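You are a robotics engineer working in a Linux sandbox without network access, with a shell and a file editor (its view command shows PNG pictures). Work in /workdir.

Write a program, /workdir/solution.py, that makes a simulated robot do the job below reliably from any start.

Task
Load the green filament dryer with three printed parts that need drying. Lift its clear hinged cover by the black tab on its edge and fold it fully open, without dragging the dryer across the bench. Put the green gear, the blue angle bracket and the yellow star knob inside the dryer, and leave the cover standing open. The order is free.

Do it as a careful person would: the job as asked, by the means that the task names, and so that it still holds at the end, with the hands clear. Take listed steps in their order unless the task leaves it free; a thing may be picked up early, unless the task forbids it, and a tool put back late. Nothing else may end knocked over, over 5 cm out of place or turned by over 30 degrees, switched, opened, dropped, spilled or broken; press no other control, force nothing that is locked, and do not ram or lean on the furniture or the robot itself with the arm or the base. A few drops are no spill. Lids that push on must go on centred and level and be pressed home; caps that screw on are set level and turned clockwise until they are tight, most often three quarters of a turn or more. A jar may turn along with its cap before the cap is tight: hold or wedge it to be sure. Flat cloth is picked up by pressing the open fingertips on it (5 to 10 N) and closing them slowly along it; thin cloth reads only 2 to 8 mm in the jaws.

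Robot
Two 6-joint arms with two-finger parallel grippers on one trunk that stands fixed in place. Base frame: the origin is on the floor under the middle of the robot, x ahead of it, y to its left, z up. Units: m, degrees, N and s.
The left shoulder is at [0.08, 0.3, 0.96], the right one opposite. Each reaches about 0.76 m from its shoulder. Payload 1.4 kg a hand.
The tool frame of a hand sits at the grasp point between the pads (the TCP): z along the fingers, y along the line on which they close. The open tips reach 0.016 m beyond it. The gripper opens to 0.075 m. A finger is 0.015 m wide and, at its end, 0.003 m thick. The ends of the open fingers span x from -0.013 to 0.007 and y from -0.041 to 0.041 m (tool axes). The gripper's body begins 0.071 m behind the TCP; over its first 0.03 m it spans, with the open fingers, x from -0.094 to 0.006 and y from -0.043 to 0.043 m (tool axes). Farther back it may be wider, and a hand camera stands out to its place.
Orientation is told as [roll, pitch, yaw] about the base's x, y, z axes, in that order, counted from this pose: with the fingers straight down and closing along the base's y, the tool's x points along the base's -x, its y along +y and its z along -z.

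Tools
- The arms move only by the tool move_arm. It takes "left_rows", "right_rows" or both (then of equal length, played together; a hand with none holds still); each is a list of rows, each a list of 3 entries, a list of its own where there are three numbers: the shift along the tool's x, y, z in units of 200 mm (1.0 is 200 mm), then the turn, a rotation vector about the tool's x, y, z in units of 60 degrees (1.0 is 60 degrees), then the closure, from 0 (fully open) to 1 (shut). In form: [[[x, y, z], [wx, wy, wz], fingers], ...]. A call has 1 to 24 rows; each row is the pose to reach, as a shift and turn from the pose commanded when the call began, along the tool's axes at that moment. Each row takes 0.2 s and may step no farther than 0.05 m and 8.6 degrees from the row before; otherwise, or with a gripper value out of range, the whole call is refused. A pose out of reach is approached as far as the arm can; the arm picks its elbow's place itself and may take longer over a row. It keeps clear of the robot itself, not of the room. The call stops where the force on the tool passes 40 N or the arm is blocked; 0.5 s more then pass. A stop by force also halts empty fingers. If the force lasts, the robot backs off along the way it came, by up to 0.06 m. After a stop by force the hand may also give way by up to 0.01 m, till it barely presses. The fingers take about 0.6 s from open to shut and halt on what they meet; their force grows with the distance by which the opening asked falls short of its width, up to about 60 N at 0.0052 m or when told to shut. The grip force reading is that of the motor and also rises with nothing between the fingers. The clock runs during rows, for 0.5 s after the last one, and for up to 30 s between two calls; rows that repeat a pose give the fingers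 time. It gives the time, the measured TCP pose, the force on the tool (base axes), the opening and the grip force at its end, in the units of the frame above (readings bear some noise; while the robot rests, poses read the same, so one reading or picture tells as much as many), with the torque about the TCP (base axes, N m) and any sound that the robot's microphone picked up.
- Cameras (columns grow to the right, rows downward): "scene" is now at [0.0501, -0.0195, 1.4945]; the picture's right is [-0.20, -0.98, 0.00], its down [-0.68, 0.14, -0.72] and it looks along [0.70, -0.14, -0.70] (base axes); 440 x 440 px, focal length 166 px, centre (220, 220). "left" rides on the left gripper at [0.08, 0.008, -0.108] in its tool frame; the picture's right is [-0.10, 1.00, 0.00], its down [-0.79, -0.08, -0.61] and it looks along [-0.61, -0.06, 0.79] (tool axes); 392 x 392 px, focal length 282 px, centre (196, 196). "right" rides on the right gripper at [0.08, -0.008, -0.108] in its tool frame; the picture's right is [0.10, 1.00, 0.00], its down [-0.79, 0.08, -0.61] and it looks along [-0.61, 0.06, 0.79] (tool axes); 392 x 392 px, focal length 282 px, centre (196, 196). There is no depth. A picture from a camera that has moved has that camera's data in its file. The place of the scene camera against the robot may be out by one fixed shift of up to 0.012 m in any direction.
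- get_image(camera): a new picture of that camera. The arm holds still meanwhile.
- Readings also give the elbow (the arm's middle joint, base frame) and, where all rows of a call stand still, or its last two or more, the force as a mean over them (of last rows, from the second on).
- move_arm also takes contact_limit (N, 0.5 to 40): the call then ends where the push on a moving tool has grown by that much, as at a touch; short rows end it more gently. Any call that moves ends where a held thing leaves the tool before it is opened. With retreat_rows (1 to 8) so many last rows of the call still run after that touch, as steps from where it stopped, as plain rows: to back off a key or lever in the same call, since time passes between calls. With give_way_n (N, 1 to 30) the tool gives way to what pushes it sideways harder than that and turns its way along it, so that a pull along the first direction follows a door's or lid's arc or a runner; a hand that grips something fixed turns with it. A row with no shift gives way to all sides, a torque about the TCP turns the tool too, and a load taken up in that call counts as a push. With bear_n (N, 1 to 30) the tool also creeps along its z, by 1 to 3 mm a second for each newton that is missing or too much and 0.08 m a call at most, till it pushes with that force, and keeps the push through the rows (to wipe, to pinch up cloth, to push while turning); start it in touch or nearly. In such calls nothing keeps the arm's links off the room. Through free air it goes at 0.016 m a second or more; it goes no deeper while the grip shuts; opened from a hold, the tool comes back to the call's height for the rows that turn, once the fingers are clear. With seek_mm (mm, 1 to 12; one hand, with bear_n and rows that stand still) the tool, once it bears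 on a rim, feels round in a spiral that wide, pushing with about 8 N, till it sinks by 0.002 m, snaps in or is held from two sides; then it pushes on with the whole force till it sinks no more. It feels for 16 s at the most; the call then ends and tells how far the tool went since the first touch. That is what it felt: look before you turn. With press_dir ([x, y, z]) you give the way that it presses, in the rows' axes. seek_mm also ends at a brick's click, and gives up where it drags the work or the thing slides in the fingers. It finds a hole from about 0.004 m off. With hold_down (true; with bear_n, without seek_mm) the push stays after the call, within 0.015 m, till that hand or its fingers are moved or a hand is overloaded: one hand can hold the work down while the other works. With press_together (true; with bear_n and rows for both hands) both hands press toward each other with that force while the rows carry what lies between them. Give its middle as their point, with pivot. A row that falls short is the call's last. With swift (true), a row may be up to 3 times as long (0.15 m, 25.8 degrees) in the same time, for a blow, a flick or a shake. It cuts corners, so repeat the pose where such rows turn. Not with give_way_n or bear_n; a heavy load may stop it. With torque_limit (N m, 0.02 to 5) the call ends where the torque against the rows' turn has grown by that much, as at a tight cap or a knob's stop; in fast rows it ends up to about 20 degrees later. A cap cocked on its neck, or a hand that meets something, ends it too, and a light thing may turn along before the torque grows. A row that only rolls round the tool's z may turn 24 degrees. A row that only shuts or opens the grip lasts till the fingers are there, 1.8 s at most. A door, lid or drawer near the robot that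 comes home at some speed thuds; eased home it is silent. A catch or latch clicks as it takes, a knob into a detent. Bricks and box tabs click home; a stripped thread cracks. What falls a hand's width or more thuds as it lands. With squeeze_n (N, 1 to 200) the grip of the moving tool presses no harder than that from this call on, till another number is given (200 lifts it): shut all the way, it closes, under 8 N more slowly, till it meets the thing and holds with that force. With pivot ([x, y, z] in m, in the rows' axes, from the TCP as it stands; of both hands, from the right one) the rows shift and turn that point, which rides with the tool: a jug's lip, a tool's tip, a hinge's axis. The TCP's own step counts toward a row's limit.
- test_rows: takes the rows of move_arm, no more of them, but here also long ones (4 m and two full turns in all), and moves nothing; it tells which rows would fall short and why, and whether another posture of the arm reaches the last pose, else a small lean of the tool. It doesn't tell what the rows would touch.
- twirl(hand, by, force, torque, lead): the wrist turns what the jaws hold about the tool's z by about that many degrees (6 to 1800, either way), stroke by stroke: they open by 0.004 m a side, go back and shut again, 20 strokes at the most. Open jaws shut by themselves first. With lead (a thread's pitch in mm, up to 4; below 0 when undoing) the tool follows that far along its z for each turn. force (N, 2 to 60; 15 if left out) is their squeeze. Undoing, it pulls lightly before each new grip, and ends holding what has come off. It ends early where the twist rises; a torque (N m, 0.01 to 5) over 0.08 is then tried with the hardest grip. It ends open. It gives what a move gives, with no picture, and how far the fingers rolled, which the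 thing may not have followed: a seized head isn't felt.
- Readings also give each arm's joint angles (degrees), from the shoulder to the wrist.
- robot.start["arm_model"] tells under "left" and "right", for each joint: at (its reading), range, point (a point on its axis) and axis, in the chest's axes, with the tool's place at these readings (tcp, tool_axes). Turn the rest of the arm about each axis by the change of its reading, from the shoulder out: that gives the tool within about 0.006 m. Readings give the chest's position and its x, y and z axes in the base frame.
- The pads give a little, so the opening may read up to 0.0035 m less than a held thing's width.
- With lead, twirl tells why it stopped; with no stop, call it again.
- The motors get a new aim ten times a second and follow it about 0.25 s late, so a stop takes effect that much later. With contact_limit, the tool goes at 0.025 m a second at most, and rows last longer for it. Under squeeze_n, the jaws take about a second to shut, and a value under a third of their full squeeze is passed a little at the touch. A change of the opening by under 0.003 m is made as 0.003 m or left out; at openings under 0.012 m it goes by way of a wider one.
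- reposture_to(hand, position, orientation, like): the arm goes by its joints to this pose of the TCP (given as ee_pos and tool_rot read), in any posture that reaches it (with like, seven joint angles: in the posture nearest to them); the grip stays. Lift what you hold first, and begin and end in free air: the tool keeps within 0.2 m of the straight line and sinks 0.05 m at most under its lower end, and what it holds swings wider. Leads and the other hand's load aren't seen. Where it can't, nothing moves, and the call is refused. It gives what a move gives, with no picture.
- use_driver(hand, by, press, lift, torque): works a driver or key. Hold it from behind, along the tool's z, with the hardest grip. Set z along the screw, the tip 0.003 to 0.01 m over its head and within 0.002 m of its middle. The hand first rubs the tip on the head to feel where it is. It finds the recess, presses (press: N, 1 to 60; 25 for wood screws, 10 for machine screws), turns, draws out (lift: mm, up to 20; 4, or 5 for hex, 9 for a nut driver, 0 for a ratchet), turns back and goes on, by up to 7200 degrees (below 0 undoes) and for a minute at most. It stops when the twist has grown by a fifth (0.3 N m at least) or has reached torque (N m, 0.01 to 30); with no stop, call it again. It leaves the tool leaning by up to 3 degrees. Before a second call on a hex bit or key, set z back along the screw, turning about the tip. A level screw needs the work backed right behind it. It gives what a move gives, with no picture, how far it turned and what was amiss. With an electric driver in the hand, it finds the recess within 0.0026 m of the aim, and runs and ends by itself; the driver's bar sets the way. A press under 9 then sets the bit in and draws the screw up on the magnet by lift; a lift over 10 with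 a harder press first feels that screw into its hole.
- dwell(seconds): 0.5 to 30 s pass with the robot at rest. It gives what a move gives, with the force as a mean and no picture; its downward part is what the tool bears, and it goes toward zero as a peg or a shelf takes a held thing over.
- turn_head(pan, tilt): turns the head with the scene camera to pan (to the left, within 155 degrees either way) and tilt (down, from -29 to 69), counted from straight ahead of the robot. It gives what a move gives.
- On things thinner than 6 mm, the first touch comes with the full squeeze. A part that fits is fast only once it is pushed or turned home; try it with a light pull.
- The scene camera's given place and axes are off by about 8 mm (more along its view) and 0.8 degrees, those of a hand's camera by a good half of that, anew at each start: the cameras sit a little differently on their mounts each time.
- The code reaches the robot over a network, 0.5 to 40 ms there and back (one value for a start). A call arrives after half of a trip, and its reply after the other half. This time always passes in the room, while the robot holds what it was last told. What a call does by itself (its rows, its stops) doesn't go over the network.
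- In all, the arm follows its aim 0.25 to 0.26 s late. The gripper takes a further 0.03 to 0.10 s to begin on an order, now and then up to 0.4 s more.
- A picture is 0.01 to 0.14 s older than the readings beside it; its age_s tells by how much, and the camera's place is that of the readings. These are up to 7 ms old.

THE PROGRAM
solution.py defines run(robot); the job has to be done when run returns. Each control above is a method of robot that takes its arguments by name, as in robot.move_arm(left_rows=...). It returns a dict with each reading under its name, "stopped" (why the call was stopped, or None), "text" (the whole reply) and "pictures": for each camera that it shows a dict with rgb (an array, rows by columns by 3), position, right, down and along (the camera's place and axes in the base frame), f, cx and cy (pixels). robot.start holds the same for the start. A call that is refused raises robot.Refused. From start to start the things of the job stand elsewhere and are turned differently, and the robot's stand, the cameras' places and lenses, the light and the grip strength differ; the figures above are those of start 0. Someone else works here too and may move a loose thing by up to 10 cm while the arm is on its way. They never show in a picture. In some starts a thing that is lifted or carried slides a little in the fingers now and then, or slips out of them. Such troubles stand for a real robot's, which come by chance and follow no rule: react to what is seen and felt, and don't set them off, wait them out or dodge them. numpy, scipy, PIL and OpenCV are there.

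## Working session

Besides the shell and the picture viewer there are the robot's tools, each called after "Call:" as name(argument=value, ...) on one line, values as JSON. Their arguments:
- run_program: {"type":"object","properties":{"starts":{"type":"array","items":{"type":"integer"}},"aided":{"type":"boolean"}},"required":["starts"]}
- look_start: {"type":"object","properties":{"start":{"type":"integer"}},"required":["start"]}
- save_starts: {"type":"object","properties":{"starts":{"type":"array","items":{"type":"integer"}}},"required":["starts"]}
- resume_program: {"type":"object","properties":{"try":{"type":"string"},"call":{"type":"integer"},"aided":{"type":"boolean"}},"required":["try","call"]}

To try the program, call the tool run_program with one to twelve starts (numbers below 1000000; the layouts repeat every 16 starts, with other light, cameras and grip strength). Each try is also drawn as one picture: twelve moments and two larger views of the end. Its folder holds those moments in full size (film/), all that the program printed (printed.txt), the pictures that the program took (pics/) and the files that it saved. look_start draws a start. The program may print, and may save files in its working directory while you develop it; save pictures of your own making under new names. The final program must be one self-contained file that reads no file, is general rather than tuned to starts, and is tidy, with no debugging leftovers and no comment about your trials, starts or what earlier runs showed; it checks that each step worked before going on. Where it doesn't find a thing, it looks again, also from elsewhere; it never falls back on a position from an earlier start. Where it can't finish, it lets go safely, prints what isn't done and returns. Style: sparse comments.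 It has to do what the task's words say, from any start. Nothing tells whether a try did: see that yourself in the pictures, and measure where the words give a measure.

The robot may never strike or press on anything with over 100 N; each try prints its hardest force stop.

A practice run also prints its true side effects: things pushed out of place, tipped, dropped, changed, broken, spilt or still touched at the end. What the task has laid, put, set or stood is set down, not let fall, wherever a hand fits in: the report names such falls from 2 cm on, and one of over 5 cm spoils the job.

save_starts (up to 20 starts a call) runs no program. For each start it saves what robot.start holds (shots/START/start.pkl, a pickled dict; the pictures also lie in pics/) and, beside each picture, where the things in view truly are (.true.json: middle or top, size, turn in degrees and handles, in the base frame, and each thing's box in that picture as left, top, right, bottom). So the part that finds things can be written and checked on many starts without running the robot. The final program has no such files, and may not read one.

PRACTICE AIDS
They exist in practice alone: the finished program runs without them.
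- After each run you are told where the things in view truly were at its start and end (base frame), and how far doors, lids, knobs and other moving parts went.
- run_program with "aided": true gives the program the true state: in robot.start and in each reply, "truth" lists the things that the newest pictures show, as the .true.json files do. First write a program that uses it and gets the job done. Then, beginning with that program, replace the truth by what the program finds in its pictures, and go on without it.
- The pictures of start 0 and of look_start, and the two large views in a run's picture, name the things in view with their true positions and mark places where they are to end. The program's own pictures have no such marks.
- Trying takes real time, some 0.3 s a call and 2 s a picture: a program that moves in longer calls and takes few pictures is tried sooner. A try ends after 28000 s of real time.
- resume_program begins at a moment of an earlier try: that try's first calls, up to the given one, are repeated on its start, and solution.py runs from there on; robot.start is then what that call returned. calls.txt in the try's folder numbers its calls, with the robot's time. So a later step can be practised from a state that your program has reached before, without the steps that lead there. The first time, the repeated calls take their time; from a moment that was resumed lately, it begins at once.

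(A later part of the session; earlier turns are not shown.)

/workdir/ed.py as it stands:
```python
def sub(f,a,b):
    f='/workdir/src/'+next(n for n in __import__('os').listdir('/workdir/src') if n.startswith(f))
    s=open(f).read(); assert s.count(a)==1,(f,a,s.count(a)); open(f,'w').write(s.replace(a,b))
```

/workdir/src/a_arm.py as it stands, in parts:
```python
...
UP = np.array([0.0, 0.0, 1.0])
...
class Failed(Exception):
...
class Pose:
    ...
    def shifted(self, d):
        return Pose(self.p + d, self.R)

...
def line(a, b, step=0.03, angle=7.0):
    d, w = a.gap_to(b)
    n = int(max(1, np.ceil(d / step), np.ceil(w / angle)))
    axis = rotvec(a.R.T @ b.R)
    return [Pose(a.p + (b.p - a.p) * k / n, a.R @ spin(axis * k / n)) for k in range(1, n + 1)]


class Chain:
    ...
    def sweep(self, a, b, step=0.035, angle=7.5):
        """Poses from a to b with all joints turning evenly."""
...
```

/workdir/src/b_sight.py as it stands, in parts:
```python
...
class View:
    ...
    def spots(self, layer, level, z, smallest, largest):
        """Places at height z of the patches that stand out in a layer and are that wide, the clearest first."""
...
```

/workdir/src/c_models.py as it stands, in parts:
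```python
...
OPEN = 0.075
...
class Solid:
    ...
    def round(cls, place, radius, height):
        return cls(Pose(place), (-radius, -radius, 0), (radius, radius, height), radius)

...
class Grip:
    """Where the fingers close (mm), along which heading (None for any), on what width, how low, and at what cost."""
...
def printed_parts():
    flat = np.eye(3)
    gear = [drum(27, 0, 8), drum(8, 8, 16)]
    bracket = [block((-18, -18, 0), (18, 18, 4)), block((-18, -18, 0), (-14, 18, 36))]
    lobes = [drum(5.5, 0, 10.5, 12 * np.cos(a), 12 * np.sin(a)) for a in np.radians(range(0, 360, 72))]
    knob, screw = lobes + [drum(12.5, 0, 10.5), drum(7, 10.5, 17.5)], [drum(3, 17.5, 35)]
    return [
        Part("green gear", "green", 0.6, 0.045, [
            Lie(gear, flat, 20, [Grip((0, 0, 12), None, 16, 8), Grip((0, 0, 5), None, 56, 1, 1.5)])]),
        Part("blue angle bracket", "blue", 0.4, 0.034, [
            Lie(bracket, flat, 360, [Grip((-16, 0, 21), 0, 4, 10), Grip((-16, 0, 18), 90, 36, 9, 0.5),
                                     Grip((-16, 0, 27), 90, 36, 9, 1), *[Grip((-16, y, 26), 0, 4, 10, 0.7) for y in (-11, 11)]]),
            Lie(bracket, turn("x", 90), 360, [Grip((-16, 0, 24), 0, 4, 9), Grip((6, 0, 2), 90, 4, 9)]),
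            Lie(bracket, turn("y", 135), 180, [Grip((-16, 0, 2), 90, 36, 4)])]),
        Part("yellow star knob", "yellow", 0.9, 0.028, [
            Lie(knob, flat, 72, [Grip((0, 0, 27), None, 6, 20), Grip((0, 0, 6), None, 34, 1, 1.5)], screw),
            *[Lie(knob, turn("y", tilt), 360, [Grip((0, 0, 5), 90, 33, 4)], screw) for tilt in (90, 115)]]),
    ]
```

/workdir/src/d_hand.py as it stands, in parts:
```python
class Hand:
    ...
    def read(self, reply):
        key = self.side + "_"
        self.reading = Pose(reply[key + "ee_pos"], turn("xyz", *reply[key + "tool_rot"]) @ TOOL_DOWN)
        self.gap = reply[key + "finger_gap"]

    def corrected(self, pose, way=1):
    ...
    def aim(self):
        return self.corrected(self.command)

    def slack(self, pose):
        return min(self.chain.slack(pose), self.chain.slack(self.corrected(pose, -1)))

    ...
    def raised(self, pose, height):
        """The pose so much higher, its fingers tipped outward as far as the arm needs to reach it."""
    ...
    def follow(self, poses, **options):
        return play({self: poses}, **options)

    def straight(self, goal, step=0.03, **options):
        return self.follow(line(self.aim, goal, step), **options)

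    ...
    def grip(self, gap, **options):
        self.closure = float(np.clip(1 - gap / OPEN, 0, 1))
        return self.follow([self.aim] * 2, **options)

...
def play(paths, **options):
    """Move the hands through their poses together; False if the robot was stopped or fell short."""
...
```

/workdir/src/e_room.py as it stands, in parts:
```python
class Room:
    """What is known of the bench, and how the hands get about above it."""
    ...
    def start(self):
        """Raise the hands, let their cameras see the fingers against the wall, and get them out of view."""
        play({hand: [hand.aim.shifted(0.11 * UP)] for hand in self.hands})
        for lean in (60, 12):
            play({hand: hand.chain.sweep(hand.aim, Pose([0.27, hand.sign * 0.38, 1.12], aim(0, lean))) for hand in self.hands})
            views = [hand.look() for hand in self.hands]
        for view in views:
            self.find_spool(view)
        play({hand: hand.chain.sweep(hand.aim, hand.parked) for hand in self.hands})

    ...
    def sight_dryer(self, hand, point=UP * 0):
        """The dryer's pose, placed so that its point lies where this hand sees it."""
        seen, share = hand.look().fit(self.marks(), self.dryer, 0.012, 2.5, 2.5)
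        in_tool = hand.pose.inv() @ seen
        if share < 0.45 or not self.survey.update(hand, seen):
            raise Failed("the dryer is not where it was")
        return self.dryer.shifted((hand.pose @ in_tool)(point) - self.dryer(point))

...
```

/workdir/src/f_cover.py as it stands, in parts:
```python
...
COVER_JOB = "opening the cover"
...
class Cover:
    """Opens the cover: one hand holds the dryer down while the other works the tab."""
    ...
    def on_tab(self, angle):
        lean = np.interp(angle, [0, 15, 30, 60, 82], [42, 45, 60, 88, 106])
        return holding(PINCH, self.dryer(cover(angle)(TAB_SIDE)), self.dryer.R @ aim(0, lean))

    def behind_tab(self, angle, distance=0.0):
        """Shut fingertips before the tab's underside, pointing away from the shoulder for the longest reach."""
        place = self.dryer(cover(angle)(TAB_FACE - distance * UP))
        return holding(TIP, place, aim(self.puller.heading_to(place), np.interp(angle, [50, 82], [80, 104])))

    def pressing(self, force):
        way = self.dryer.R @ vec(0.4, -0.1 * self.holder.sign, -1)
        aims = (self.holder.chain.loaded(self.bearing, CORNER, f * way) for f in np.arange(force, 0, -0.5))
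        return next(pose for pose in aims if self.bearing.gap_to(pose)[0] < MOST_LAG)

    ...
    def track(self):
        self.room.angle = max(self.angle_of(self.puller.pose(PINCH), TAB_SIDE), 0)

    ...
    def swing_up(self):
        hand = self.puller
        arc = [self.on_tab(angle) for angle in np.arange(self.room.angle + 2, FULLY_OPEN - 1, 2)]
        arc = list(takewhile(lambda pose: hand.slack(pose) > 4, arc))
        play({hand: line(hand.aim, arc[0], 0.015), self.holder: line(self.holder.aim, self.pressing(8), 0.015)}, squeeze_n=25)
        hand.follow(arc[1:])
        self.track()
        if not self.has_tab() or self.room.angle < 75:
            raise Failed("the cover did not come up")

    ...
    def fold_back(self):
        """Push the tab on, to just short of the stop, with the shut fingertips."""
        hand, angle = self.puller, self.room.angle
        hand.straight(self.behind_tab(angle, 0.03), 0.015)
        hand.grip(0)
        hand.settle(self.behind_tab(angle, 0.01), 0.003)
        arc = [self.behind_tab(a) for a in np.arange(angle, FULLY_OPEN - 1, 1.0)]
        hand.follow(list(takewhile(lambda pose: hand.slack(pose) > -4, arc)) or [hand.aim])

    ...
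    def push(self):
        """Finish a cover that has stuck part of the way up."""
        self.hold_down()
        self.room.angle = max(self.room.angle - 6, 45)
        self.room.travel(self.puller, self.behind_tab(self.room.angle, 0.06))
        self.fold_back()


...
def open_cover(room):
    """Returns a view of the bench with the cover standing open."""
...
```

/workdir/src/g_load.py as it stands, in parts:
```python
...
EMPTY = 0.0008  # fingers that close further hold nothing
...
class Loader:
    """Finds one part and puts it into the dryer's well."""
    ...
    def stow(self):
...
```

```bash
cd /workdir; cat src/g_load.py src/h_run.py; cat dev.py; cat ex.py ed.py ev.sh sh.sh
```

```text
NIP = vec(0, 0, 0.011)  # tool point that holds a part
TIP_CORNERS = vec([0.007, 0, 0.016], [-0.007, 0, 0.016])
SIGHT_LINE = vec([0.022, 0, -0.024, 0], [0.04, 0, -0.05, 0.002], [0.06, 0, -0.08, 0.004])
HOVER = 0.05
EMPTY = 0.0008  # fingers that close further hold nothing
CARRY = DECK + 0.025  # of a carried part's foot above the bench

# How a part is taken (the hand's yaw, lean and side tilt), its pose in the hand, and the hand's pose in the well.
Plan = namedtuple("Plan", "hand grip angles held place")


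def roominess(clearance, slack, enough=0.024):
    """A score that grows with free space and with distance from the joint limits; -inf where either lacks."""
    score = np.minimum(clearance, enough) / 0.005 + np.minimum(slack, 20) / 15
    return np.where((clearance > 0.003) & (slack > 5), score, -np.inf)


class Loader:
    """Finds one part and puts it into the dryer's well."""

    def __init__(self, room, part):
        self.room, self.part = room, part
        self.job = f"putting the {part.name} in"
        self.hand = None
        self.missed = []

    def spots(self, view, share=1.0):
        """Places on the bench or the dryer where the view shows the part's colour in about its size."""
        room, part, eye = self.room, self.part, view.pose.p
        middle = 0.3 * part.lies[0].height
        places = []
        for spot in view.spots(part.layer, share * part.level, BENCH + middle, 0.35 * part.width, 1.8 * part.width):
            deck, floor, bench = (eye + (spot - eye) * (BENCH + z + middle - eye[2]) / (spot - eye)[2] - middle * UP
                                  for z in (DECK, WELL_FLOOR, 0))
            if Solid(room.dryer, *DRYER_BOXES[0]).distance(deck - 0.01 * UP) < -0.004:
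                places.append(deck)
            elif room.in_well(floor):
                places.append(floor)
            elif not room.engraver or Solid(room.engraver, (0, -225, 0), (450, 225, 99)).distance(bench) > 0:
                places.append(bench)
        if not places and share == 1:
            return self.spots(view, 0.7)
        return sorted(places, key=lambda place: np.linalg.norm(place - room.dryer(vec(0.1, 0, 0))))

    def window(self, view, place):
        return view.mask([place + block((-32, -32, 0), (32, 32, 30))], 6)

    def match(self, view, lie, guess, shift, heading):
        """Fit the part near a guess; gives how alike picture and fit are, the lie and the pose."""
        layer, level = self.part.layer, self.part.level
        pose, _ = view.fit([(layer, lie.pieces, 140)], guess, shift, 0, heading, [1])
        return view.likeness(layer, level, [pose(piece) for piece in lie.pieces], self.window(view, pose.p)), lie, pose

    def recognise(self, view):
        """Try the part's lies and headings on each spot of its colour; True if one fits."""
        part, found = self.part, []
        for place in self.spots(view)[:3]:
            window = self.window(view, place)
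            for rank, lie in enumerate(part.lies):
                guesses = [Pose(place, turn("z", yaw)) for yaw in range(0, lie.period, 20)]
                guesses.sort(key=lambda pose: -view.likeness(part.layer, part.level, [pose(p) for p in lie.pieces], window))
                for guess in guesses[:5 if rank == 0 else 3]:
                    alike, lie, pose = self.match(view, lie, guess, vec(0.006, 0.006, 0.001), 15)
                    found.append((alike - 0.02 * (rank > 0), lie, pose))
        alike, lie, pose = max(found, key=lambda item: item[0], default=(0, None, None))
        if alike > 0.65:
            part.lie, part.pose = lie, pose
        return alike > 0.65

    def vantage(self, hand, place):
        """A pose from which the hand's camera looks down on a place, or None."""
        poses, costs = [], []
        for swing, lean, distance in product((0, -30, 30), (10, 20, 30, 40, 50), (0.11, 0.14)):
            poses.append(holding(vec(0, 0, distance), place, aim(hand.heading_to(place) + swing, lean)))
            costs.append(lean / 20 + abs(swing) / 40 + 20 * distance)
        slack = np.array([hand.chain.slack(pose) for pose in poses])
        scores = roominess(self.room.clearance(poses, hand_balls(OPEN)) - 0.015, slack) - costs
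        return poses[scores.argmax()] if np.isfinite(scores.max()) else None

    def take_up(self, hand):
        for other in self.room.hands:
            if other is not hand:
                self.room.park(other)
        self.hand, hand.closure = hand, 0.0

    def inspect(self, place):
        """Look down on a place, and once more if the part shows off to one side."""
        for _ in range(2):
            hands = sorted(self.room.hands, key=lambda hand: np.linalg.norm(place - hand.chain.base) - 0.15 * (hand is self.hand))
            hand, pose = next(((hand, pose) for hand in hands if (pose := self.vantage(hand, place))), (None, None))
            if not hand:
                return False
            self.take_up(hand)
            self.room.travel(hand, pose)
            view = hand.look()
            found = self.recognise(view)
            near = [self.part.pose.p] if found else self.spots(view)
            if not near or np.linalg.norm(near[0] - place) < 0.03:
                break
            place = near[0]
        return found

    def places(self):
        """Where to look: where the part last was, where the overview shows it, then all round the dryer."""
        if self.part.pose:
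            yield self.part.pose.p
        self.part.pose = None
        yield from self.spots(self.room.overview())[:3]
        for x, y in ((0.16, 0), (0, 0.2), (0.17, 0.2), (0, 0.33), (-0.06, 0), (0, -0.2), (0.15, -0.17), (0, -0.33)):
            yield self.room.dryer(vec(x, y, 0))

    def find(self):
        if not any(self.inspect(place) for place in self.places()):
            raise Failed("it is nowhere to be seen")

    def grasp(self, grip, angles):
        pose = holding(NIP, self.part.pose(grip.point), aim(*angles))
        return pose.shifted(UP * max(self.part.pose.p[2] + grip.floor - pose(TIP_CORNERS)[:, 2].min(), 0))

    def picks(self, hand):
        """Ways to grasp the part, with their scores."""
        part = self.part
        heading = hand.heading_to(part.pose.p)
        for grip in part.lie.grips:
            if grip.heading is None:
                swings = range(-96, 97, 12)
            else:
                swings = wrap(part.pose.yaw() + grip.heading + vec(-90, 90) - heading)
            sides = (0, -12, 12) if grip.width < 0.04 else (0,)
            angles = list(product(heading + np.array(swings), range(10, 51, 5), sides))
            poses = [self.grasp(grip, each) for each in angles]
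            slack = np.array([hand.chain.slack(pose) for pose in poses])
            scores = roominess(self.room.clearance(poses, np.r_[hand_balls(grip.opening), SIGHT_LINE], part), slack)
            scores -= [abs(yaw - heading) / 90 + abs(lean - 24) / 16 + abs(side) / 9 for yaw, lean, side in angles]
            scores -= grip.cost + 2 * sum(grip is missed for missed in self.missed)
            for score, each in zip(scores, angles):
                if score > -np.inf:
                    yield score, Plan(hand, grip, each, self.grasp(grip, each[:2]).inv() @ part.pose, None)

    def loaded_balls(self, plan):
        corners = plan.held(self.part.lie.corners)
        return np.r_[hand_balls(plan.grip.opening), np.c_[corners, np.zeros(len(corners))]]

    def setting_down(self, plan):
        """The score of the best place in the well for a part held as planned, and the hand's pose there."""
        room, hand = self.room, plan.hand
        poses, costs = [], []
        for x, y, swing, tip in product((0.112, 0.17), (0.064, 0, -0.064), (0, -25, 25), (0, -8, 8, -15, 15)):
            spot = room.dryer(vec(x, y, WELL_FLOOR))
            R = aim(hand.heading_to(spot) + swing, plan.angles[1] + tip)
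            corners = plan.held(self.part.lie.corners) @ R.T
            poses.append(Pose(spot - vec(*(R @ plan.held.p)[:2], corners[:, 2].min()), R))
            costs.append(abs(swing) / 90 + abs(tip) / 10 + 15 * (x - 0.112) + 12 * abs(y - 0.064 * hand.sign))
        slack = np.array([hand.chain.slack(pose) for pose in poses])
        scores = roominess(room.clearance(poses, self.loaded_balls(plan), self.part), slack, 0.016) - costs
        return scores.max(), poses[scores.argmax()]

    def drift(self, plan):
        """A step aside on the way up from the part, which takes the hand away from what stands close by."""
        pick = self.grasp(plan.grip, plan.angles)
        steps = [0 * UP] + [turn("z", angle)[:, 0] * 0.024 for angle in range(0, 360, 30)]
        poses = [pick.shifted(share * step + height * UP) for step in steps for share, height in ((0.5, 0.012), (1, 0.024), (1, 0.07))]
        free = self.room.clearance(poses, self.loaded_balls(plan), self.part).reshape(len(steps), -1)
        return steps[np.minimum(free, 0.02).sum(1).argmax()]

    def way_in(self, plan):
        """The loaded hand's way from just above the bench to just above the well's floor, or None."""
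        hand, pick = plan.hand, self.grasp(plan.grip, plan.angles)
        aside = pick.shifted(self.drift(plan) + 0.024 * UP)
        lifted = hand.raised(aside, max(BENCH + CARRY - self.part.pose.p[2] - 0.024, 0.01))
        over = hand.raised(plan.place, CARRY - WELL_FLOOR)
        across = self.room.route(hand, lifted, over, self.loaded_balls(plan), self.part)
        down = line(over, plan.place.shifted(0.014 * UP), 0.015)
        return across and line(pick, aside, 0.007) + line(aside, lifted, 0.015) + across + down

    def plan(self):
        for hand in sorted(self.room.hands, key=lambda hand: hand is not self.hand):
            places, plans = {}, []
            for score, plan in sorted(self.picks(hand), key=lambda item: -item[0])[:60]:
                kind = id(plan.grip), plan.angles[1]
                if kind not in places:
                    places[kind] = self.setting_down(plan)
                plans.append((score + places[kind][0], plan._replace(place=places[kind][1])))
            for score, plan in sorted(plans, key=lambda item: -item[0])[:12]:
                if score > -np.inf and self.way_in(plan):
                    return plan
        raise Failed("no hand can take it where it lies")

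    def follow_part(self, plan, first):
        """Look at the part again and bring the plan up to date; fails if it is not where it was first seen."""
        part = self.part
        alike, _, pose = self.match(plan.hand.look(), part.lie, first, vec(0.005, 0.005, 0.0015), 4)
        if alike < 0.45 or np.linalg.norm(pose.p - first.p) > 0.018:
            raise Failed("it was moved")
        turned = 0 if plan.grip.heading is None else wrap(pose.yaw() - part.pose.yaw())
        part.pose = pose
        return plan._replace(angles=plan.angles + vec(turned, 0, 0))

    def pick(self, plan):
        hand, grip = plan.hand, plan.grip
        self.take_up(hand)
        hand.closure = 1 - grip.opening / OPEN
        first, drift = self.part.pose, self.drift(plan)
        self.room.travel(hand, hand.raised(self.grasp(grip, plan.angles).shifted(drift / 2), HOVER), grip.opening)
        for away, within, tries in ((0.016 * UP + drift / 5, 0.003, 3), (0 * UP, 0.002, 2), (0 * UP, 0.003, 1)):
            plan = self.follow_part(plan, first)
            if not hand.settle(self.grasp(grip, plan.angles).shifted(away), within, tries):
                raise Failed("the hand was stopped above it")
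        hand.grip(0, squeeze_n=22)
        if not EMPTY < hand.gap < grip.opening - 0.006:
            self.missed.append(grip)
            raise Failed("the fingers missed it")
        return plan

    def carry(self, plan):
        """Take the part over the well; if the hand does not get there with it, put it back."""
        hand, start = plan.hand, plan.hand.aim
        way = self.way_in(plan)
        if not way:
            raise Failed("there is no clear way into the dryer")
        done = 0
        for _ in range(3):
            arrived = hand.follow(way[done:])
            if hand.gap < EMPTY:
                raise Failed("it slipped from the fingers")
            if arrived:
                return
            done = int(np.argmin([hand.pose.gap_to(pose)[0] for pose in way]))
        hand.follow(way[:done][::-1] + [start])
        raise Failed("the hand was stopped on its way into the dryer")

    def set_down(self, plan):
        hand = plan.hand
        hand.settle(plan.place.shifted(0.010 * UP), 0.005, 1)
        hand.shift(plan.place.shifted(-0.005 * UP), 0.004)
        self.part.pose = Pose([*(hand.pose @ plan.held).p[:2], BENCH + WELL_FLOOR])
        self.release(plan)

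    def release(self, plan):
        hand = plan.hand
        hand.grip(plan.grip.opening)
        hand.straight(hand.raised(hand.aim, HOVER), 0.012)

    def stow(self):
        trouble = None
        for _ in range(7):
            plan = None
            try:
                self.find()
                if self.room.in_well(self.part.pose.p):
                    return
                plan = self.plan()
                plan = self.pick(plan)
                self.carry(plan)
                self.set_down(plan)
            except Failed as reason:
                trouble = reason
                if plan:
                    self.release(plan)
        raise Failed(trouble)


def load_parts(room, left):
    """Put the parts in, and see again to any that then does not show in the well; keeps what is left to do."""
    view = open_cover(room)
    del left[COVER_JOB]
    loaders = [Loader(room, part) for part in room.parts]
    for loader in loaders:
        loader.part.pose = next((Pose(place) for place in loader.spots(view)), None)
    for _ in range(2):
        for loader in loaders:
            try:
                loader.stow()
                left.pop(loader.job, None)
            except Failed as reason:
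                left[loader.job] = reason
        view = open_cover(room)
        loaders = [each for each in loaders if each.job in left or not any(map(room.in_well, each.spots(view)))]
        if not loaders:
            break


def run(robot):
    room = Room(robot)
    left = dict.fromkeys([COVER_JOB] + [Loader(room, part).job for part in room.parts], "")
    try:
        room.start()
        load_parts(room, left)
    except (Failed, robot.Refused) as reason:
        print(f"Stopped: {reason}.")
    for job, reason in left.items():
        print(f"Not done: {job}", reason)


import pickle, sys, traceback, time
np.set_printoptions(precision=4,suppress=True,linewidth=200)
LOGF=open('dev.txt','w')
def log(*a): print(*a,file=LOGF,flush=True)
def T(r,n): return next((t for t in r.get('truth',[]) if t['name']==n),None)
class Spy:
    def __init__(s,robot): s._r=robot; s.last=robot.start; s.n=0; s.pics=0; s.lastpic={}
    def __getattr__(s,k):
        f=getattr(s._r,k)
        if k in('start','Refused'): return f
        def call(**kw):
            r=f(**kw); s.n+=1
            if k=='get_image':
                s.pics+=1; s.lastpic=r; pickle.dump({'pictures':r['pictures'],'truth':r.get('truth',[]),'state':{a:b for a,b in s.last.items() if a not in('pictures','truth','text','arm_model')},'side':kw['camera']},open(f'p{s.pics:03d}_{kw["camera"]}.pkl','wb'))
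            else: s.last=r
            return r
        return call
def where(skip=2):
    return '>'.join(f.name for f in traceback.extract_stack()[:-skip] if f.name not in('<module>','run','follow','straight','play','_play','call','main') and 'solution' in f.filename)[-46:]
_play=play
def play(paths,**o):
    ok=_play(paths,**o)
    for h in paths:
        r=h.robot.last; lid=T(r,'filament dryer lid'); d=T(r,'filament dryer')
        extra=[(k,v) for k,v in r.items() if 'out of reach' in k or 'sound' in k or 'hear' in k]
        log(h.robot.n,h.side[0],r['clock'],where(),h.pose.p.round(3),'e',((h.pose.p-h.aim.p)*1000).round(0),'F',np.round(r[h.side+'_wrist_force']),'gap',h.gap,r[h.side+'_grasp_force'],r['stopped'] or '',extra or '',f"lid {lid['now']}" if lid else '',(d['centre'],d['yaw'],d['tilt']) if d else '')
    return ok
_fit=View.fit
def fit(v,marks,guess,*a,**k):
    pose,share=_fit(v,marks,guess,*a,**k); fit.n+=1
    if 'match' not in where(): log('   fit',fit.n,where(),marks[0][0],'share %.2f'%share,'at',pose.p.round(4),'moved',((pose.p-guess.p)*1000).round(1),np.degrees(rotvec(pose.R@guess.R.T)).round(1))
    if 'match' not in where() and (share>0.35 or v.rgb.shape[0]==392):
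        im=cv2.resize(v.rgb,None,fx=2,fy=2,interpolation=cv2.INTER_CUBIC)
        P,n,e,c,seen=v.edges(marks,pose,2.5); px=v.project(pose(P))
        for a,b,w,s,nn in zip(px,e,c,seen,n):
            if s>0.5: cv2.circle(im,tuple(np.int32(((a+.5)*2-.5)*16)),14,(255,0,255) if w>0.5 and abs((a-b)@nn)<1.2 else (0,255,255),-1,cv2.LINE_AA,4)
        cv2.imwrite(f'fit{fit.n:03d}.jpg',im[...,::-1])
    return pose,share
fit.n=0; View.fit=fit
_upd=Survey.update
def upd(s,h,seen):
    ok=_upd(s,h,seen); log('   survey',ok,h.offsets.round(1),s.state[12:].round(4)); return ok
Survey.update=upd

NAMES={'green gear':'plastic gear','blue angle bracket':'plastic bracket','yellow star knob':'yellow knob'}
def ptruth(robot,part):
    t=T(robot.lastpic,NAMES[part.name]) if hasattr(robot,'lastpic') else None
    return (t['centre'],t['yaw'],t['tilt']) if t else ''
_Finit=Failed.__init__
def Finit(s,*a): _Finit(s,*a); log('!! FAILED',where(),*a); print('F:',*a)
Failed.__init__=Finit
def drawpart(v,part,lie,pose,name):
    im=cv2.resize(v.rgb,None,fx=2,fy=2,interpolation=cv2.INTER_CUBIC)
    for pc in lie.pieces:
        px=v.project(pose(pc)); h=cv2.convexHull(np.int32(((px+.5)*2-.5)*16)); cv2.polylines(im,[h],True,(255,0,255),1,cv2.LINE_AA,4)
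    cv2.imwrite(name,im[...,::-1])
_match=Loader.match
def match(s,v,lie,guess,shift,heading):
    r=_match(s,v,lie,guess,shift,heading); s.matches=getattr(s,'matches',[])+[r]
    if 'follow_part' in where():
        log('   follow',s.room.robot.pics,s.part.name,'alike %.2f'%r[0],r[2].p.round(4),round(r[2].yaw()),'moved',((r[2].p-guess.p)*1000).round(1),ptruth(s.room.robot,s.part))
        drawpart(v,s.part,r[1],r[2],f'part{s.room.robot.pics:03d}.jpg')
    return r
Loader.match=match
_rec=Loader.recognise
def rec(s,v):
    s.matches=[]; ok=_rec(s,v)
    best=sorted(s.matches,key=lambda m:-m[0])
    log('   recognise',s.room.robot.pics,s.part.name,ok,[(round(m[0],2),s.part.lies.index(m[1]),round(m[2].yaw())) for m in best[:4]],best[0][2].p.round(4) if best else '',ptruth(s.room.robot,s.part))
    if best: drawpart(v,s.part,best[0][1],best[0][2],f'part{s.room.robot.pics:03d}.jpg')
    return ok
Loader.recognise=rec
_plan=Loader.plan
def plan(s):
    t=time.process_time(); p=_plan(s)
    log('   plan',s.part.name,p.hand.side,'grip',p.grip.width,p.grip.point.round(3),np.round(p.angles),'place',s.room.dryer.inv()(p.place.p).round(3),'%.1fs'%(time.process_time()-t)); return p
Loader.plan=plan
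_fn=Room.find_neighbours
def fn(s,v):
    _fn(s,v); log('   neighbours',s.engraver and s.engraver.p.round(3),s.spool and s.spool.p.round(3))
Room.find_neighbours=fn
_run=run
def run(robot):
    spy=Spy(robot); _run(spy); print('calls',spy.n,'pics',spy.pics,'clock',spy.last['clock'])
import sys
open('/workdir/solution.py','w').write(''.join(open(f).read() for f in sys.argv[1:]))
def sub(f,a,b):
    f='/workdir/src/'+next(n for n in __import__('os').listdir('/workdir/src') if n.startswith(f))
    s=open(f).read(); assert s.count(a)==1,(f,a,s.count(a)); open(f,'w').write(s.replace(a,b))
#!/bin/bash
# ev.sh RUN [pattern] : the events of a run
grep -E "${2:-recognise|follow |plan |FAILED|pick>grip}" runs/$1/dev.txt | grep -v ' fit ' | sed -E 's/np.float64//g; s/[a-z_]*>(stow|open_cover|lift)>//; s/ +/ /g; s/\. /  /g; s/ +/ /g; s/lid [-0-9.]+ \(.*//; s/(green|blue angle|yellow star) //' | cut -c1-190
#!/bin/bash
# sh.sh RUN from to
grep -v -E 'calibrate|find_neighbours' runs/$1/dev.txt | sed -n "$2,$3p" | sed -E 's/np.float64//g; s/[a-z_]*>(stow|open_cover|lift)>//; s/gap ([0-9.]+) ([0-9.]+)/g\1 \2/; s/ +/ /g; s/\. /  /g; s/ +/ /g; s/; the commanded pose is now the measured one//; s/, 0.885\]/]/; s/load_parts>//; s/open_cover>//' | cut -c1-${4:-170}
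```

```bash
cd /workdir; ls runs | tail -30; for r in runs/018_* runs/019_*; do echo == $r; grep -E "swing_up|stays_short|fold_back|withdraw" $r/dev.txt | sed -E 's/np.float64//g; s/[a-z_]*>(stow|open_cover|lift)>//; s/gap ([0-9.]+) ([0-9.]+)/g\1 \2/; s/ +/ /g; s/\. /  /g; s/ +/ /g; s/\(\[.*//' | cut -c1-150 | sed -n 3,12p; done 2>&1 | head -90
```

```text
009_start9
010_start0
011_start0
012_start0
013_start0
013_start14
013_start3
014_start3
015_start1
015_start14
015_start5
015_start7
016_start0
017_start14
017_start3
017_start7
017_start9
018_start11
018_start2
018_start8
018_start9
019_start1
019_start10
019_start12
019_start13
019_start15
019_start4
019_start5
019_start6
020_start12
== runs/018_start11
39 r 57.2 lift>swing_up [ 0.728 -0.059 1.194] e [-2 3 3.] F [-11 -4 -3.] g0.0559 22.6 lid 90.9 
40 r 59.2 lift>stays_short>grip [ 0.728 -0.058 1.194] e [-3 4 3.] F [4 2 2.] g0.0747 0.1 lid 98.0 
42 r 66.0 lift>stays_short>grip [ 0.728 -0.058 1.193] e [-3 4 2.] F [1 1 0.] g0.0 0.0 lid 98.0 
43 r 66.9 withdraw [ 0.729 -0.06 1.202] e [-1 1 1.] F [-7 -4 -2.] g0.0 0.0 lid 98.0 
44 r 68.2 withdraw [ 0.68 -0.06 1.207] e [ 5 0 -6.] F [8 4 3.] g0.0 0.0 lid 98.0 
45 l 69.7 withdraw [0.428 0.048 0.938] e [ 1 -1 3.] F [-4 2 -1.] g0.0 40.1 lid 98.0 
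46 l 70.6 withdraw [0.427 0.049 0.942] e [-0 -0 -4.] F [-2 0 -1.] g0.0 39.9 lid 98.0 
47 l 72.3 withdraw [0.376 0.05 0.99 ] e [ 4 -0 -0.] F [ 0 2 -1.] g0.0 40.8 lid 98.0 
== runs/018_start2
38 r 56.5 lift>swing_up [ 0.713 -0.016 1.199] e [-5 5 7.] F [-12 -7 -4.] g0.056 23.7 lid 91.3 
39 r 58.4 lift>stays_short>grip [ 0.714 -0.014 1.194] e [-4 7 1.] F [5 2 2.] g0.0749 0.0 lid 98.0 
41 r 65.5 lift>stays_short>grip [ 0.713 -0.014 1.194] e [-4 7 2.] F [ 0 -0 -0.] g0.0 13.1 lid 98.0 
42 r 66.4 withdraw [ 0.714 -0.021 1.209] e [-4 1 6.] F [-6 -3 -2.] g0.0 12.7 lid 98.0 
43 r 67.7 withdraw [ 0.666 -0.023 1.215] e [4 0 1.] F [8 5 2.] g0.0 12.7 lid 98.0 
44 l 69.0 withdraw [0.405 0.074 0.939] e [ 0 -1 3.] F [-2 2 1.] g0.0 40.7 lid 98.0 
45 l 70.0 withdraw [0.402 0.076 0.939] e [-3 1 -7.] F [-2 0 -2.] g0.0 40.9 lid 98.0 
46 l 71.5 withdraw [0.351 0.072 0.991] e [ 1 -2 0.] F [ 4 -1 0.] g0.0 40.4 lid 98.0 
== runs/018_start8
35 r 54.2 lift>swing_up [0.693 0.024 1.177] e [ -1 14 -17.] F [-13 -6 -5.] g0.0559 26.6 lid 82.5 
36 r 55.4 lift>stays_short>grip [0.694 0.014 1.195] e [0 4 2.] F [4 2 2.] g0.0747 0.8 lid 83.0 
38 r 59.2 lift>stays_short>grip [0.692 0.022 1.194] e [-2 12 1.] F [1 2 0.] g0.0562 8.4 lid 82.4 
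39 r 60.4 lift>stays_short>grip [0.694 0.016 1.194] e [-1 6 1.] F [2 1 1.] g0.0751 0.0 lid 83.3 
40 r 61.7 lift>fold_back [0.646 0.007 1.209] e [-4 4 21.] F [7 5 2.] g0.0747 0.0 lid 77.6 
41 r 67.3 lift>fold_back>grip [ 0.653 -0.004 1.185] e [ 3 -7 -3.] F [-4 -2 -1.] g0.0 17.2 lid 80.2 
42 r 68.2 lift>fold_back>settle>shift [0.666 0.007 1.194] e [-1 -3 1.] F [-12 -6 -4.] g0.0 16.7 lid 83.2 
43 r 69.0 lift>fold_back>settle>shift [0.669 0.005 1.19 ] e [-2 -1 1.] F [-8 -2 -3.] g0.0 17.1 lid 98.0 
44 r 72.0 lift>fold_back [0.725 0.003 1.188] e [ 2 -1 -2.] F [10 5 2.] g0.0 17.5 lid 98.0 
45 r 73.0 withdraw [0.703 0.025 1.23 ] e [-20 21 29.] F [-3 -1 0.] g0.0 16.5 lid 98.0 
== runs/018_start9
36 l 55.6 lift>swing_up [0.72 0.055 1.198] e [-3 4 5.] F [-11 6 -2.] g0.056 22.4 lid 91.9 
37 l 56.7 lift>stays_short>grip [0.72 0.054 1.198] e [-3 3 6.] F [-8 5 -1.] g0.075 0.1 lid 98.0 
39 l 63.8 lift>stays_short>grip [0.723 0.051 1.193] e [-0 -0 0.] F [-2 2 -0.] g0.0 12.9 lid 98.0 
40 l 64.9 withdraw [0.721 0.052 1.207] e [-2 0 5.] F [-15 7 -5.] g0.0 12.6 lid 98.0 
41 l 66.3 withdraw [0.673 0.048 1.204] e [ 5 -3 -10.] F [12 -6 3.] g0.0 12.2 lid 98.0 
42 r 67.6 withdraw [ 0.418 -0.053 0.938] e [1 0 2.] F [-1 1 0.] g0.0 43.7 lid 98.0 
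43 r 68.6 withdraw [ 0.417 -0.054 0.942] e [ 1 -1 -4.] F [-3 -0 -3.] g0.0 43.9 lid 98.0 
44 r 70.1 withdraw [ 0.367 -0.052 0.991] e [5 2 1.] F [3 2 1.] g0.0 44.2 lid 98.0 
== runs/019_start1
37 l 56.1 lift>swing_up [0.73 0.059 1.194] e [-2 4 3.] F [-15 6 -3.] g0.0559 27.2 lid 92.9 
38 l 57.3 lift>stays_short>grip [0.73 0.057 1.196] e [-2 2 5.] F [-2 0 0.] g0.075 0.0 lid 98.0 
40 l 64.4 lift>stays_short>grip [0.733 0.056 1.191] e [0 2 0.] F [ 1 -1 0.] g0.0 10.6 lid 98.0 
41 l 65.5 withdraw [0.731 0.058 1.206] e [-1 3 5.] F [-11 6 -3.] g0.0 10.2 lid 98.0 
42 l 66.9 withdraw [0.684 0.056 1.202] e [ 7 2 -11.] F [ 8 -4 3.] g0.0 10.4 lid 98.0 
43 r 68.3 withdraw [ 0.418 -0.051 0.936] e [-0 2 2.] F [-1 -1 -0.] g0.0 41.0 lid 98.0 
44 r 69.2 withdraw [ 0.415 -0.053 0.939] e [-3 0 -5.] F [-1 -1 -2.] g0.0 41.8 lid 98.0 
45 r 70.8 withdraw [ 0.365 -0.052 0.991] e [2 1 2.] F [3 1 0.] g0.0 41.8 lid 98.0 
== runs/019_start10
38 l 55.5 lift>swing_up [0.699 0.005 1.194] e [-1 2 2.] F [-12 7 -3.] g0.0558 22.8 lid 84.1 
39 l 57.0 lift>stays_short>grip [0.698 0.004 1.195] e [-1 1 3.] F [-4 2 -3.] g0.0748 0.1 lid 98.0 
41 l 64.0 lift>stays_short>grip [0.698 0.004 1.194] e [-1 1 2.] F [-1 1 -0.] g0.0 11.8 lid 98.0 
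42 l 64.9 withdraw [0.699 0.004 1.205] e [-1 2 3.] F [-9 6 -2.] g0.0 11.9 lid 98.0 
43 l 66.2 withdraw [0.65 0.003 1.205] e [ 5 1 -9.] F [ 6 -3 1.] g0.0 12.4 lid 98.0 
44 r 67.6 withdraw [ 0.43 -0.102 0.937] e [1 1 2.] F [0 0 1.] g0.0 44.2 lid 98.0 
45 r 68.5 withdraw [ 0.429 -0.104 0.94 ] e [-1 -1 -6.] F [-1 -1 -2.] g0.0 44.0 lid 98.0 
46 r 70.0 withdraw [ 0.379 -0.103 0.99 ] e [ 4 0 -1.] F [ 3 0 -1.] g0.0 44.5 lid 98.0 
== runs/019_start12
38 l 56.5 lift>swing_up [0.699 0 1.176] e [ 1 -7 -16.] F [-6 2 -2.] g0.0558 25.8 lid 90.6 
39 l 57.6 lift>stays_short>grip [0.699 0.008 1.188] e [ 1 1 -4.] F [ 2 -1 1.] g0.0749 0.1 lid 98.0 
41 l 64.7 lift>stays_short>grip [0.7 0.009 1.188] e [ 3 2 -3.] F [ 1 -1 1.] g0.0 11.9 lid 98.0 
42 l 65.7 withdraw [0.699 0.01 1.202] e [ 2 2 -0.] F [ 6 -3 1.] g0.0 11.3 lid 98.0 
43 l 67.0 withdraw [0.649 0.005 1.2 ] e [ 7 1 -14.] F [ 4 -1 -0.] g0.0 11.6 lid 98.0 
44 r 68.3 withdraw [ 0.398 -0.111 0.938] e [1 1 2.] F [-4 -2 -1.] g0.0 35.7 lid 98.0 
45 r 69.3 withdraw [ 0.396 -0.112 0.943] e [-1 0 -3.] F [-0 -1 -3.] g0.0 35.8 lid 98.0 
46 r 70.8 withdraw [ 0.346 -0.114 0.992] e [4 1 1.] F [ 4 1 -1.] g0.0 35.5 lid 98.0 
== runs/019_start13
36 l 55.6 lift>swing_up [0.708 0.092 1.194] e [-5 1 5.] F [-8 4 -2.] g0.056 23.2 lid 94.7 
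37 l 57.6 lift>stays_short>grip [0.707 0.091 1.195] e [-5 -0 5.] F [ 0 0 -1.] g0.0748 0.0 lid 98.0 
39 l 61.3 lift>stays_short>grip [0.707 0.091 1.195] e [-5 0 6.] F [ 2 -1 1.] g0.056 10.6 lid 98.0 
40 l 62.5 lift>stays_short>grip [0.707 0.091 1.195] e [-5 0 6.] F [0 0 0.] g0.0748 0.0 lid 98.0 
41 l 64.0 lift>fold_back [0.666 0.087 1.183] e [ 2 -3 -8.] F [ 8 -4 2.] g0.0748 0.0 lid 98.0 
42 l 69.5 lift>fold_back>grip [0.666 0.087 1.183] e [ 2 -2 -8.] F [ 2 -2 -1.] g0.0 14.4 lid 98.0 
43 l 70.5 lift>fold_back>settle>shift [0.676 0.094 1.203] e [-5 -1 5.] F [-8 2 -2.] g0.0 13.4 lid 98.0 
44 l 71.5 lift>fold_back>settle>shift [0.683 0.093 1.188] e [-5 -1 4.] F [ 0 -1 0.] g0.0 14.4 lid 98.0 
45 l 72.7 lift>fold_back [0.697 0.096 1.192] e [-5 0 4.] F [-9 2 -3.] g0.0 14.0 lid 98.0 
46 l 73.7 withdraw [0.699 0.096 1.202] e [-3 -0 4.] F [-4 0 -2.] g0.0 14.3 lid 98.0 
== runs/019_start15
39 l 55.6 lift>swing_up [0.698 0.002 1.194] e [-1 2 1.] F [-10 6 -3.] g0.0559 26.8 lid 85.7 
40 l 57.6 lift>stays_short>grip [0.698 0.001 1.194] e [-2 2 2.] F [-1 0 0.] g0.0749 0.1 lid 98.0 
42 l 64.4 lift>stays_short>grip [0.698 0.001 1.193] e [-2 1 0.] F [-3 2 -2.] g0.0 0.1 lid 98.0 
43 l 65.3 withdraw [0.697 0.002 1.211] e [-2 2 9.] F [-6 3 -2.] g0.0 0.0 lid 98.0 
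44 l 66.7 withdraw [ 0.649 -0 1.209] e [ 5 0 -6.] F [10 -8 4.] g0.0 0.0 lid 98.0 
45 r 68.0 withdraw [ 0.419 -0.101 0.938] e [-0 1 2.] F [-5 -2 -1.] g0.0 41.9 lid 98.0 
46 r 68.9 withdraw [ 0.419 -0.101 0.945] e [ 0 1 -1.] F [-0 -2 -2.] g0.0 42.1 lid 98.0 
47 r 70.4 withdraw [ 0.369 -0.101 0.992] e [5 2 1.] F [4 1 0.] g0.0 42.1 lid 98.0 
== runs/019_start4
39 r 59.3 lift>swing_up [ 0.692 -0.063 1.193] e [-4 -6 4.] F [-11 -5 -2.] g0.056 28.1 lid 96.8 
40 r 60.4 lift>stays_short>grip [ 0.694 -0.061 1.192] e [-2 -4 3.] F [-6 -4 -1.] g0.0749 0.0 lid 98.0 
42 r 64.1 lift>stays_short>grip [ 0.695 -0.063 1.192] e [-1 -6 3.] F [-4 -3 -0.] g0.056 9.8 lid 98.0 
43 r 65.2 lift>stays_short>grip [ 0.695 -0.06 1.192] e [-1 -3 3.] F [-5 -4 -2.] g0.0749 0.1 lid 98.0 
```

```bash
cd /workdir; cat st.py
```

```text
import re,sys,glob,numpy as np
for d in sorted(sum([glob.glob(f'runs/{a}*') for a in sys.argv[1:]],[])):
    L=open(d+'/dev.txt').read().split('\n')
    un=[l for l in L if 'unlatch' in l and not l.startswith('!!')]
    n=len(un)//2
    def e(l): return np.linalg.norm([float(x) for x in re.search(r' e \[(.*?)\]',l).group(1).split()])
    lag=[round(e(l)) for l in un[-4:-2]]
    sh=lambda k:[float(re.search(r'share (\S+)',l).group(1)) for l in L if k in l and 'share' in l]
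    al=[float(re.search(r'alike (\S+)',l).group(1)) for l in L if 'follow ' in l and 'alike' in l]
    rc=[float(m.group(1)) for l in L if 'recognise' in l and (m:=re.search(r'float64\((\S+?)\)',l))]
    gaps=[re.search(r'gap (\S+)',l).group(1) for l in L if 'pick>grip' in l]
    plans=[re.sub(r' +',' ',re.search(r'(left|right) grip (\S+) \[.*?\] (\[.*?\])',l).group(3)).replace('.','') for l in L if ' plan ' in l]
    rel=[l for l in L if 'swing_up' in l][-1:]
    stops=[l[:90] for l in L if re.search(r'gap \S+ \S+ \w',l) and 'lid' not in l.split('gap')[1][:20] or 'out of reach' in l]
    print(d[5:],'F',6+2*n,'lag',lag,'sight',min(sh('sight_dryer')),'ov',max(sh('overview>best_fit')),'cal',sh('calibrate'),'fol',min([a for a in al if a>0.1],default=None),'rec',min(rc,default=None),gaps,''.join(plans),stops)
```

```bash
cd /workdir; cat > /tmp/e.py <<'EOF'
from ed import sub
sub('e','''        play({hand: [hand.aim.shifted(0.11 * UP)] for hand in self.hands})
        for lean in (60, 12):
            play({hand: hand.chain.sweep(hand.aim, Pose([0.27, hand.sign * 0.38, 1.12], aim(0, lean))) for hand in self.hands})
''','''        play({hand: [hand.raised(hand.aim, 0.11)] for hand in self.hands})
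        for lean, z in ((60, 1.12), (18, 1.10)):
            goals = {hand: Pose([0.27, hand.sign * 0.38, z], aim(0, lean)) for hand in self.hands}
            play({hand: hand.chain.sweep(hand.aim, goal) for hand, goal in goals.items()})
''')
sub('d','''        self.gap = reply[key + "finger_gap"]
''','''        self.gap, self.squeeze = reply[key + "finger_gap"], reply[key + "grasp_force"]
''')
sub('c','Grip((0, 0, 27), None, 6, 20)','Grip((0, 0, 28), None, 6, 21)')
sub('g','''            if hand.gap < EMPTY:
                raise Failed("it slipped from the fingers")
''','''            if hand.gap < EMPTY or hand.squeeze < 8:
                raise Failed("it slipped from the fingers")
''')
sub('f','''        hand.follow(arc[1:])
        self.track()
''','''        hand.follow(arc[1:] + arc[-1:] * 3)
        self.track()
''')
sub('f','''        hand.straight(self.behind_tab(angle, 0.03), 0.015)
        hand.grip(0)
        hand.settle''','''        hand.straight(hand.aim @ Pose([0, 0, -0.035]), 0.012)
        hand.grip(0, squeeze_n=45)
        hand.straight(self.behind_tab(angle, 0.03), 0.015)
        hand.settle''')
sub('f','self.behind_tab(self.room.angle, 0.06))','self.behind_tab(self.room.angle, 0.03))')
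sub('e','if share < 0.45 or','if share < 0.4 or')
EOF
python3 /tmp/e.py; grep -n "left the tool" -r runs/*/dev.txt | cut -c1-260; grep -h -A6 "left the tool" runs/019_start1/dev.txt | cut -c1-230; grep -h "carry" runs/01[89]*/dev.txt | grep -o "gap [0-9.]* [0-9.]*" | sort -k3 -n | tr '\n' ';'
```

```text
runs/019_start1/dev.txt:136:87 l 159.6 load_parts>stow>carry [0.424 0.289 0.978] e [0. 0. 0.] F [ 5. -2.  1.] gap 0.0195 0.0 stopped in row 11 (left hand): the held thing left the tool; the commanded pose is now the measured one  lid 98.0 ([0.553, 0.05, 0.885]
87 l 159.6 load_parts>stow>carry [0.424 0.289 0.978] e [0. 0. 0.] F [ 5. -2.  1.] gap 0.0195 0.0 stopped in row 11 (left hand): the held thing left the tool; the commanded pose is now the measured one  lid 98.0 ([0.553, 0.05, 0.88
88 l 162.8 load_parts>stow>carry [0.494 0.115 0.93 ] e [-0.  0. -1.] F [ 4. -1.  2.] gap 0.0 0.1   lid 98.0 ([0.553, 0.05, 0.885], -90.0, 0)
!! FAILED load_parts>stow>carry it slipped from the fingers
89 l 164.1 load_parts>stow>release>grip [0.494 0.115 0.929] e [-1. -0. -2.] F [ 4. -2.  2.] gap 0.0569 0.1   lid 98.0 ([0.553, 0.05, 0.885], -90.0, 0)
90 l 165.7 load_parts>stow>release [0.493 0.115 0.981] e [-1.  0. -0.] F [-3.  2. -2.] gap 0.0569 0.1   lid 98.0 ([0.553, 0.05, 0.885], -90.0, 0)
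91 l 168.3 load_parts>stow>find><genexpr>>inspect>travel [0.425 0.288 0.954] e [ 0.  0. -2.] F [ 3. -2.  1.] gap 0.075 0.0   lid 98.0 ([0.553, 0.05, 0.885], -90.0, 0)
   recognise 24 blue angle bracket True [(np.float64(0.93), 0, 168), (np.float64(0.93), 0, 168), (np.float64(0.85), 0, 78), (np.float64(0.85), 0, 78)] [0.3848 0.3002 0.8493] ([0.389, 0.296, 0.868], 78.0, 90)
gap 0.0195 0.0;gap 0.0 0.1;gap 0.0146 17.5;gap 0.015 17.5;gap 0.0147 17.6;gap 0.0354 18.4;gap 0.0048 18.7;gap 0.0146 18.9;gap 0.0126 19.1;gap 0.015 19.3;gap 0.0148 19.4;gap 0.0353 19.4;gap 0.0145 19.6;gap 0.0127 19.7;gap 0.0027 19.8;gap 0.0144 19.9;gap 0.005 20.6;gap 0.0144 21.3;gap 0.0144 21.5;gap 0.0126 21.6;gap 0.0025 22.0;gap 0.0048 22.2;gap 0.0146 22.4;gap 0.0049 22.6;gap 0.0026 22.8;gap 0.0024 22.9;gap 0.005 23.0;gap 0.0051 23.1;gap 0.015 23.1;gap 0.0051 23.8;gap 0.0022 24.2;gap 0.0024 24.2;gap 0.0022 24.3;gap 0.0025 24.7;gap 0.0052 25.0;gap 0.0024 25.2;gap 0.0049 26.6;gap 0.0024 31.1;
```

```bash
cd /workdir; cat > src/h_run.py <<'EOF'


def load_dryer(room, loaders, undone):
    """Open the cover and put the parts in; then look over the bench, and see again to whatever is amiss."""
    view = open_cover(room)
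    del undone[COVER_JOB]
    for loader in loaders:
        loader.part.pose = next((Pose(place) for place in loader.spots(view)), None)
    for _ in range(2):
        for loader in loaders:
            try:
                loader.stow()
                undone.pop(loader.job, None)
            except Failed as reason:
                undone[loader.job] = reason
        undone[COVER_JOB] = "it was not seen standing open at the end"
        view = open_cover(room)
        del undone[COVER_JOB]
        loaders = [each for each in loaders if each.job in undone or not any(map(room.in_well, each.spots(view)))]
        if not loaders:
            break


def run(robot):
    room = Room(robot)
    loaders = [Loader(room, part) for part in room.parts]
    undone = dict.fromkeys([COVER_JOB] + [loader.job for loader in loaders], "the work stopped before it")
    try:
        room.start()
        load_dryer(room, loaders, undone)
    except (Failed, robot.Refused) as reason:
        print(f"Stopped: {reason}.")
    for job, reason in undone.items():
        print(f"Not done: {job} ({reason}).")
EOF
cat > e10.py <<'EOF'

# cover left short: variant A (odd clock parity) feel + fold_back; variant B no feel -> overview + push
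def swing_up(self):
    hand = self.puller
    arc = [self.on_tab(angle) for angle in np.arange(self.room.angle + 2, STOP, 2)]
    arc = list(takewhile(lambda pose: hand.slack(pose) > 4, arc))
    play({hand: line(hand.aim, arc[0], 0.015), self.holder: line(self.holder.aim, self.pressing(8), 0.015)}, squeeze_n=25)
    hand.follow(arc[1:] + arc[-1:] * 3)
    self.track()
Cover.swing_up=swing_up
STOP=81
if VARIANT=='B':
    def stays_short(self):
        self.puller.grip(OPEN); return False
    Cover.stays_short=stays_short
_cs=cover_state
def cover_state(room,view):
    s=_cs(room,view); print('state',s, round(room.angle,1)); return s
def _run(robot):
    room=Room(robot); room.start(); open_cover(room)
EOF
echo "VARIANT='B'" > /tmp/v.py; python3 ex.py src/*.py dev.py /tmp/v.py e10.py
```

```text
(no output)
```

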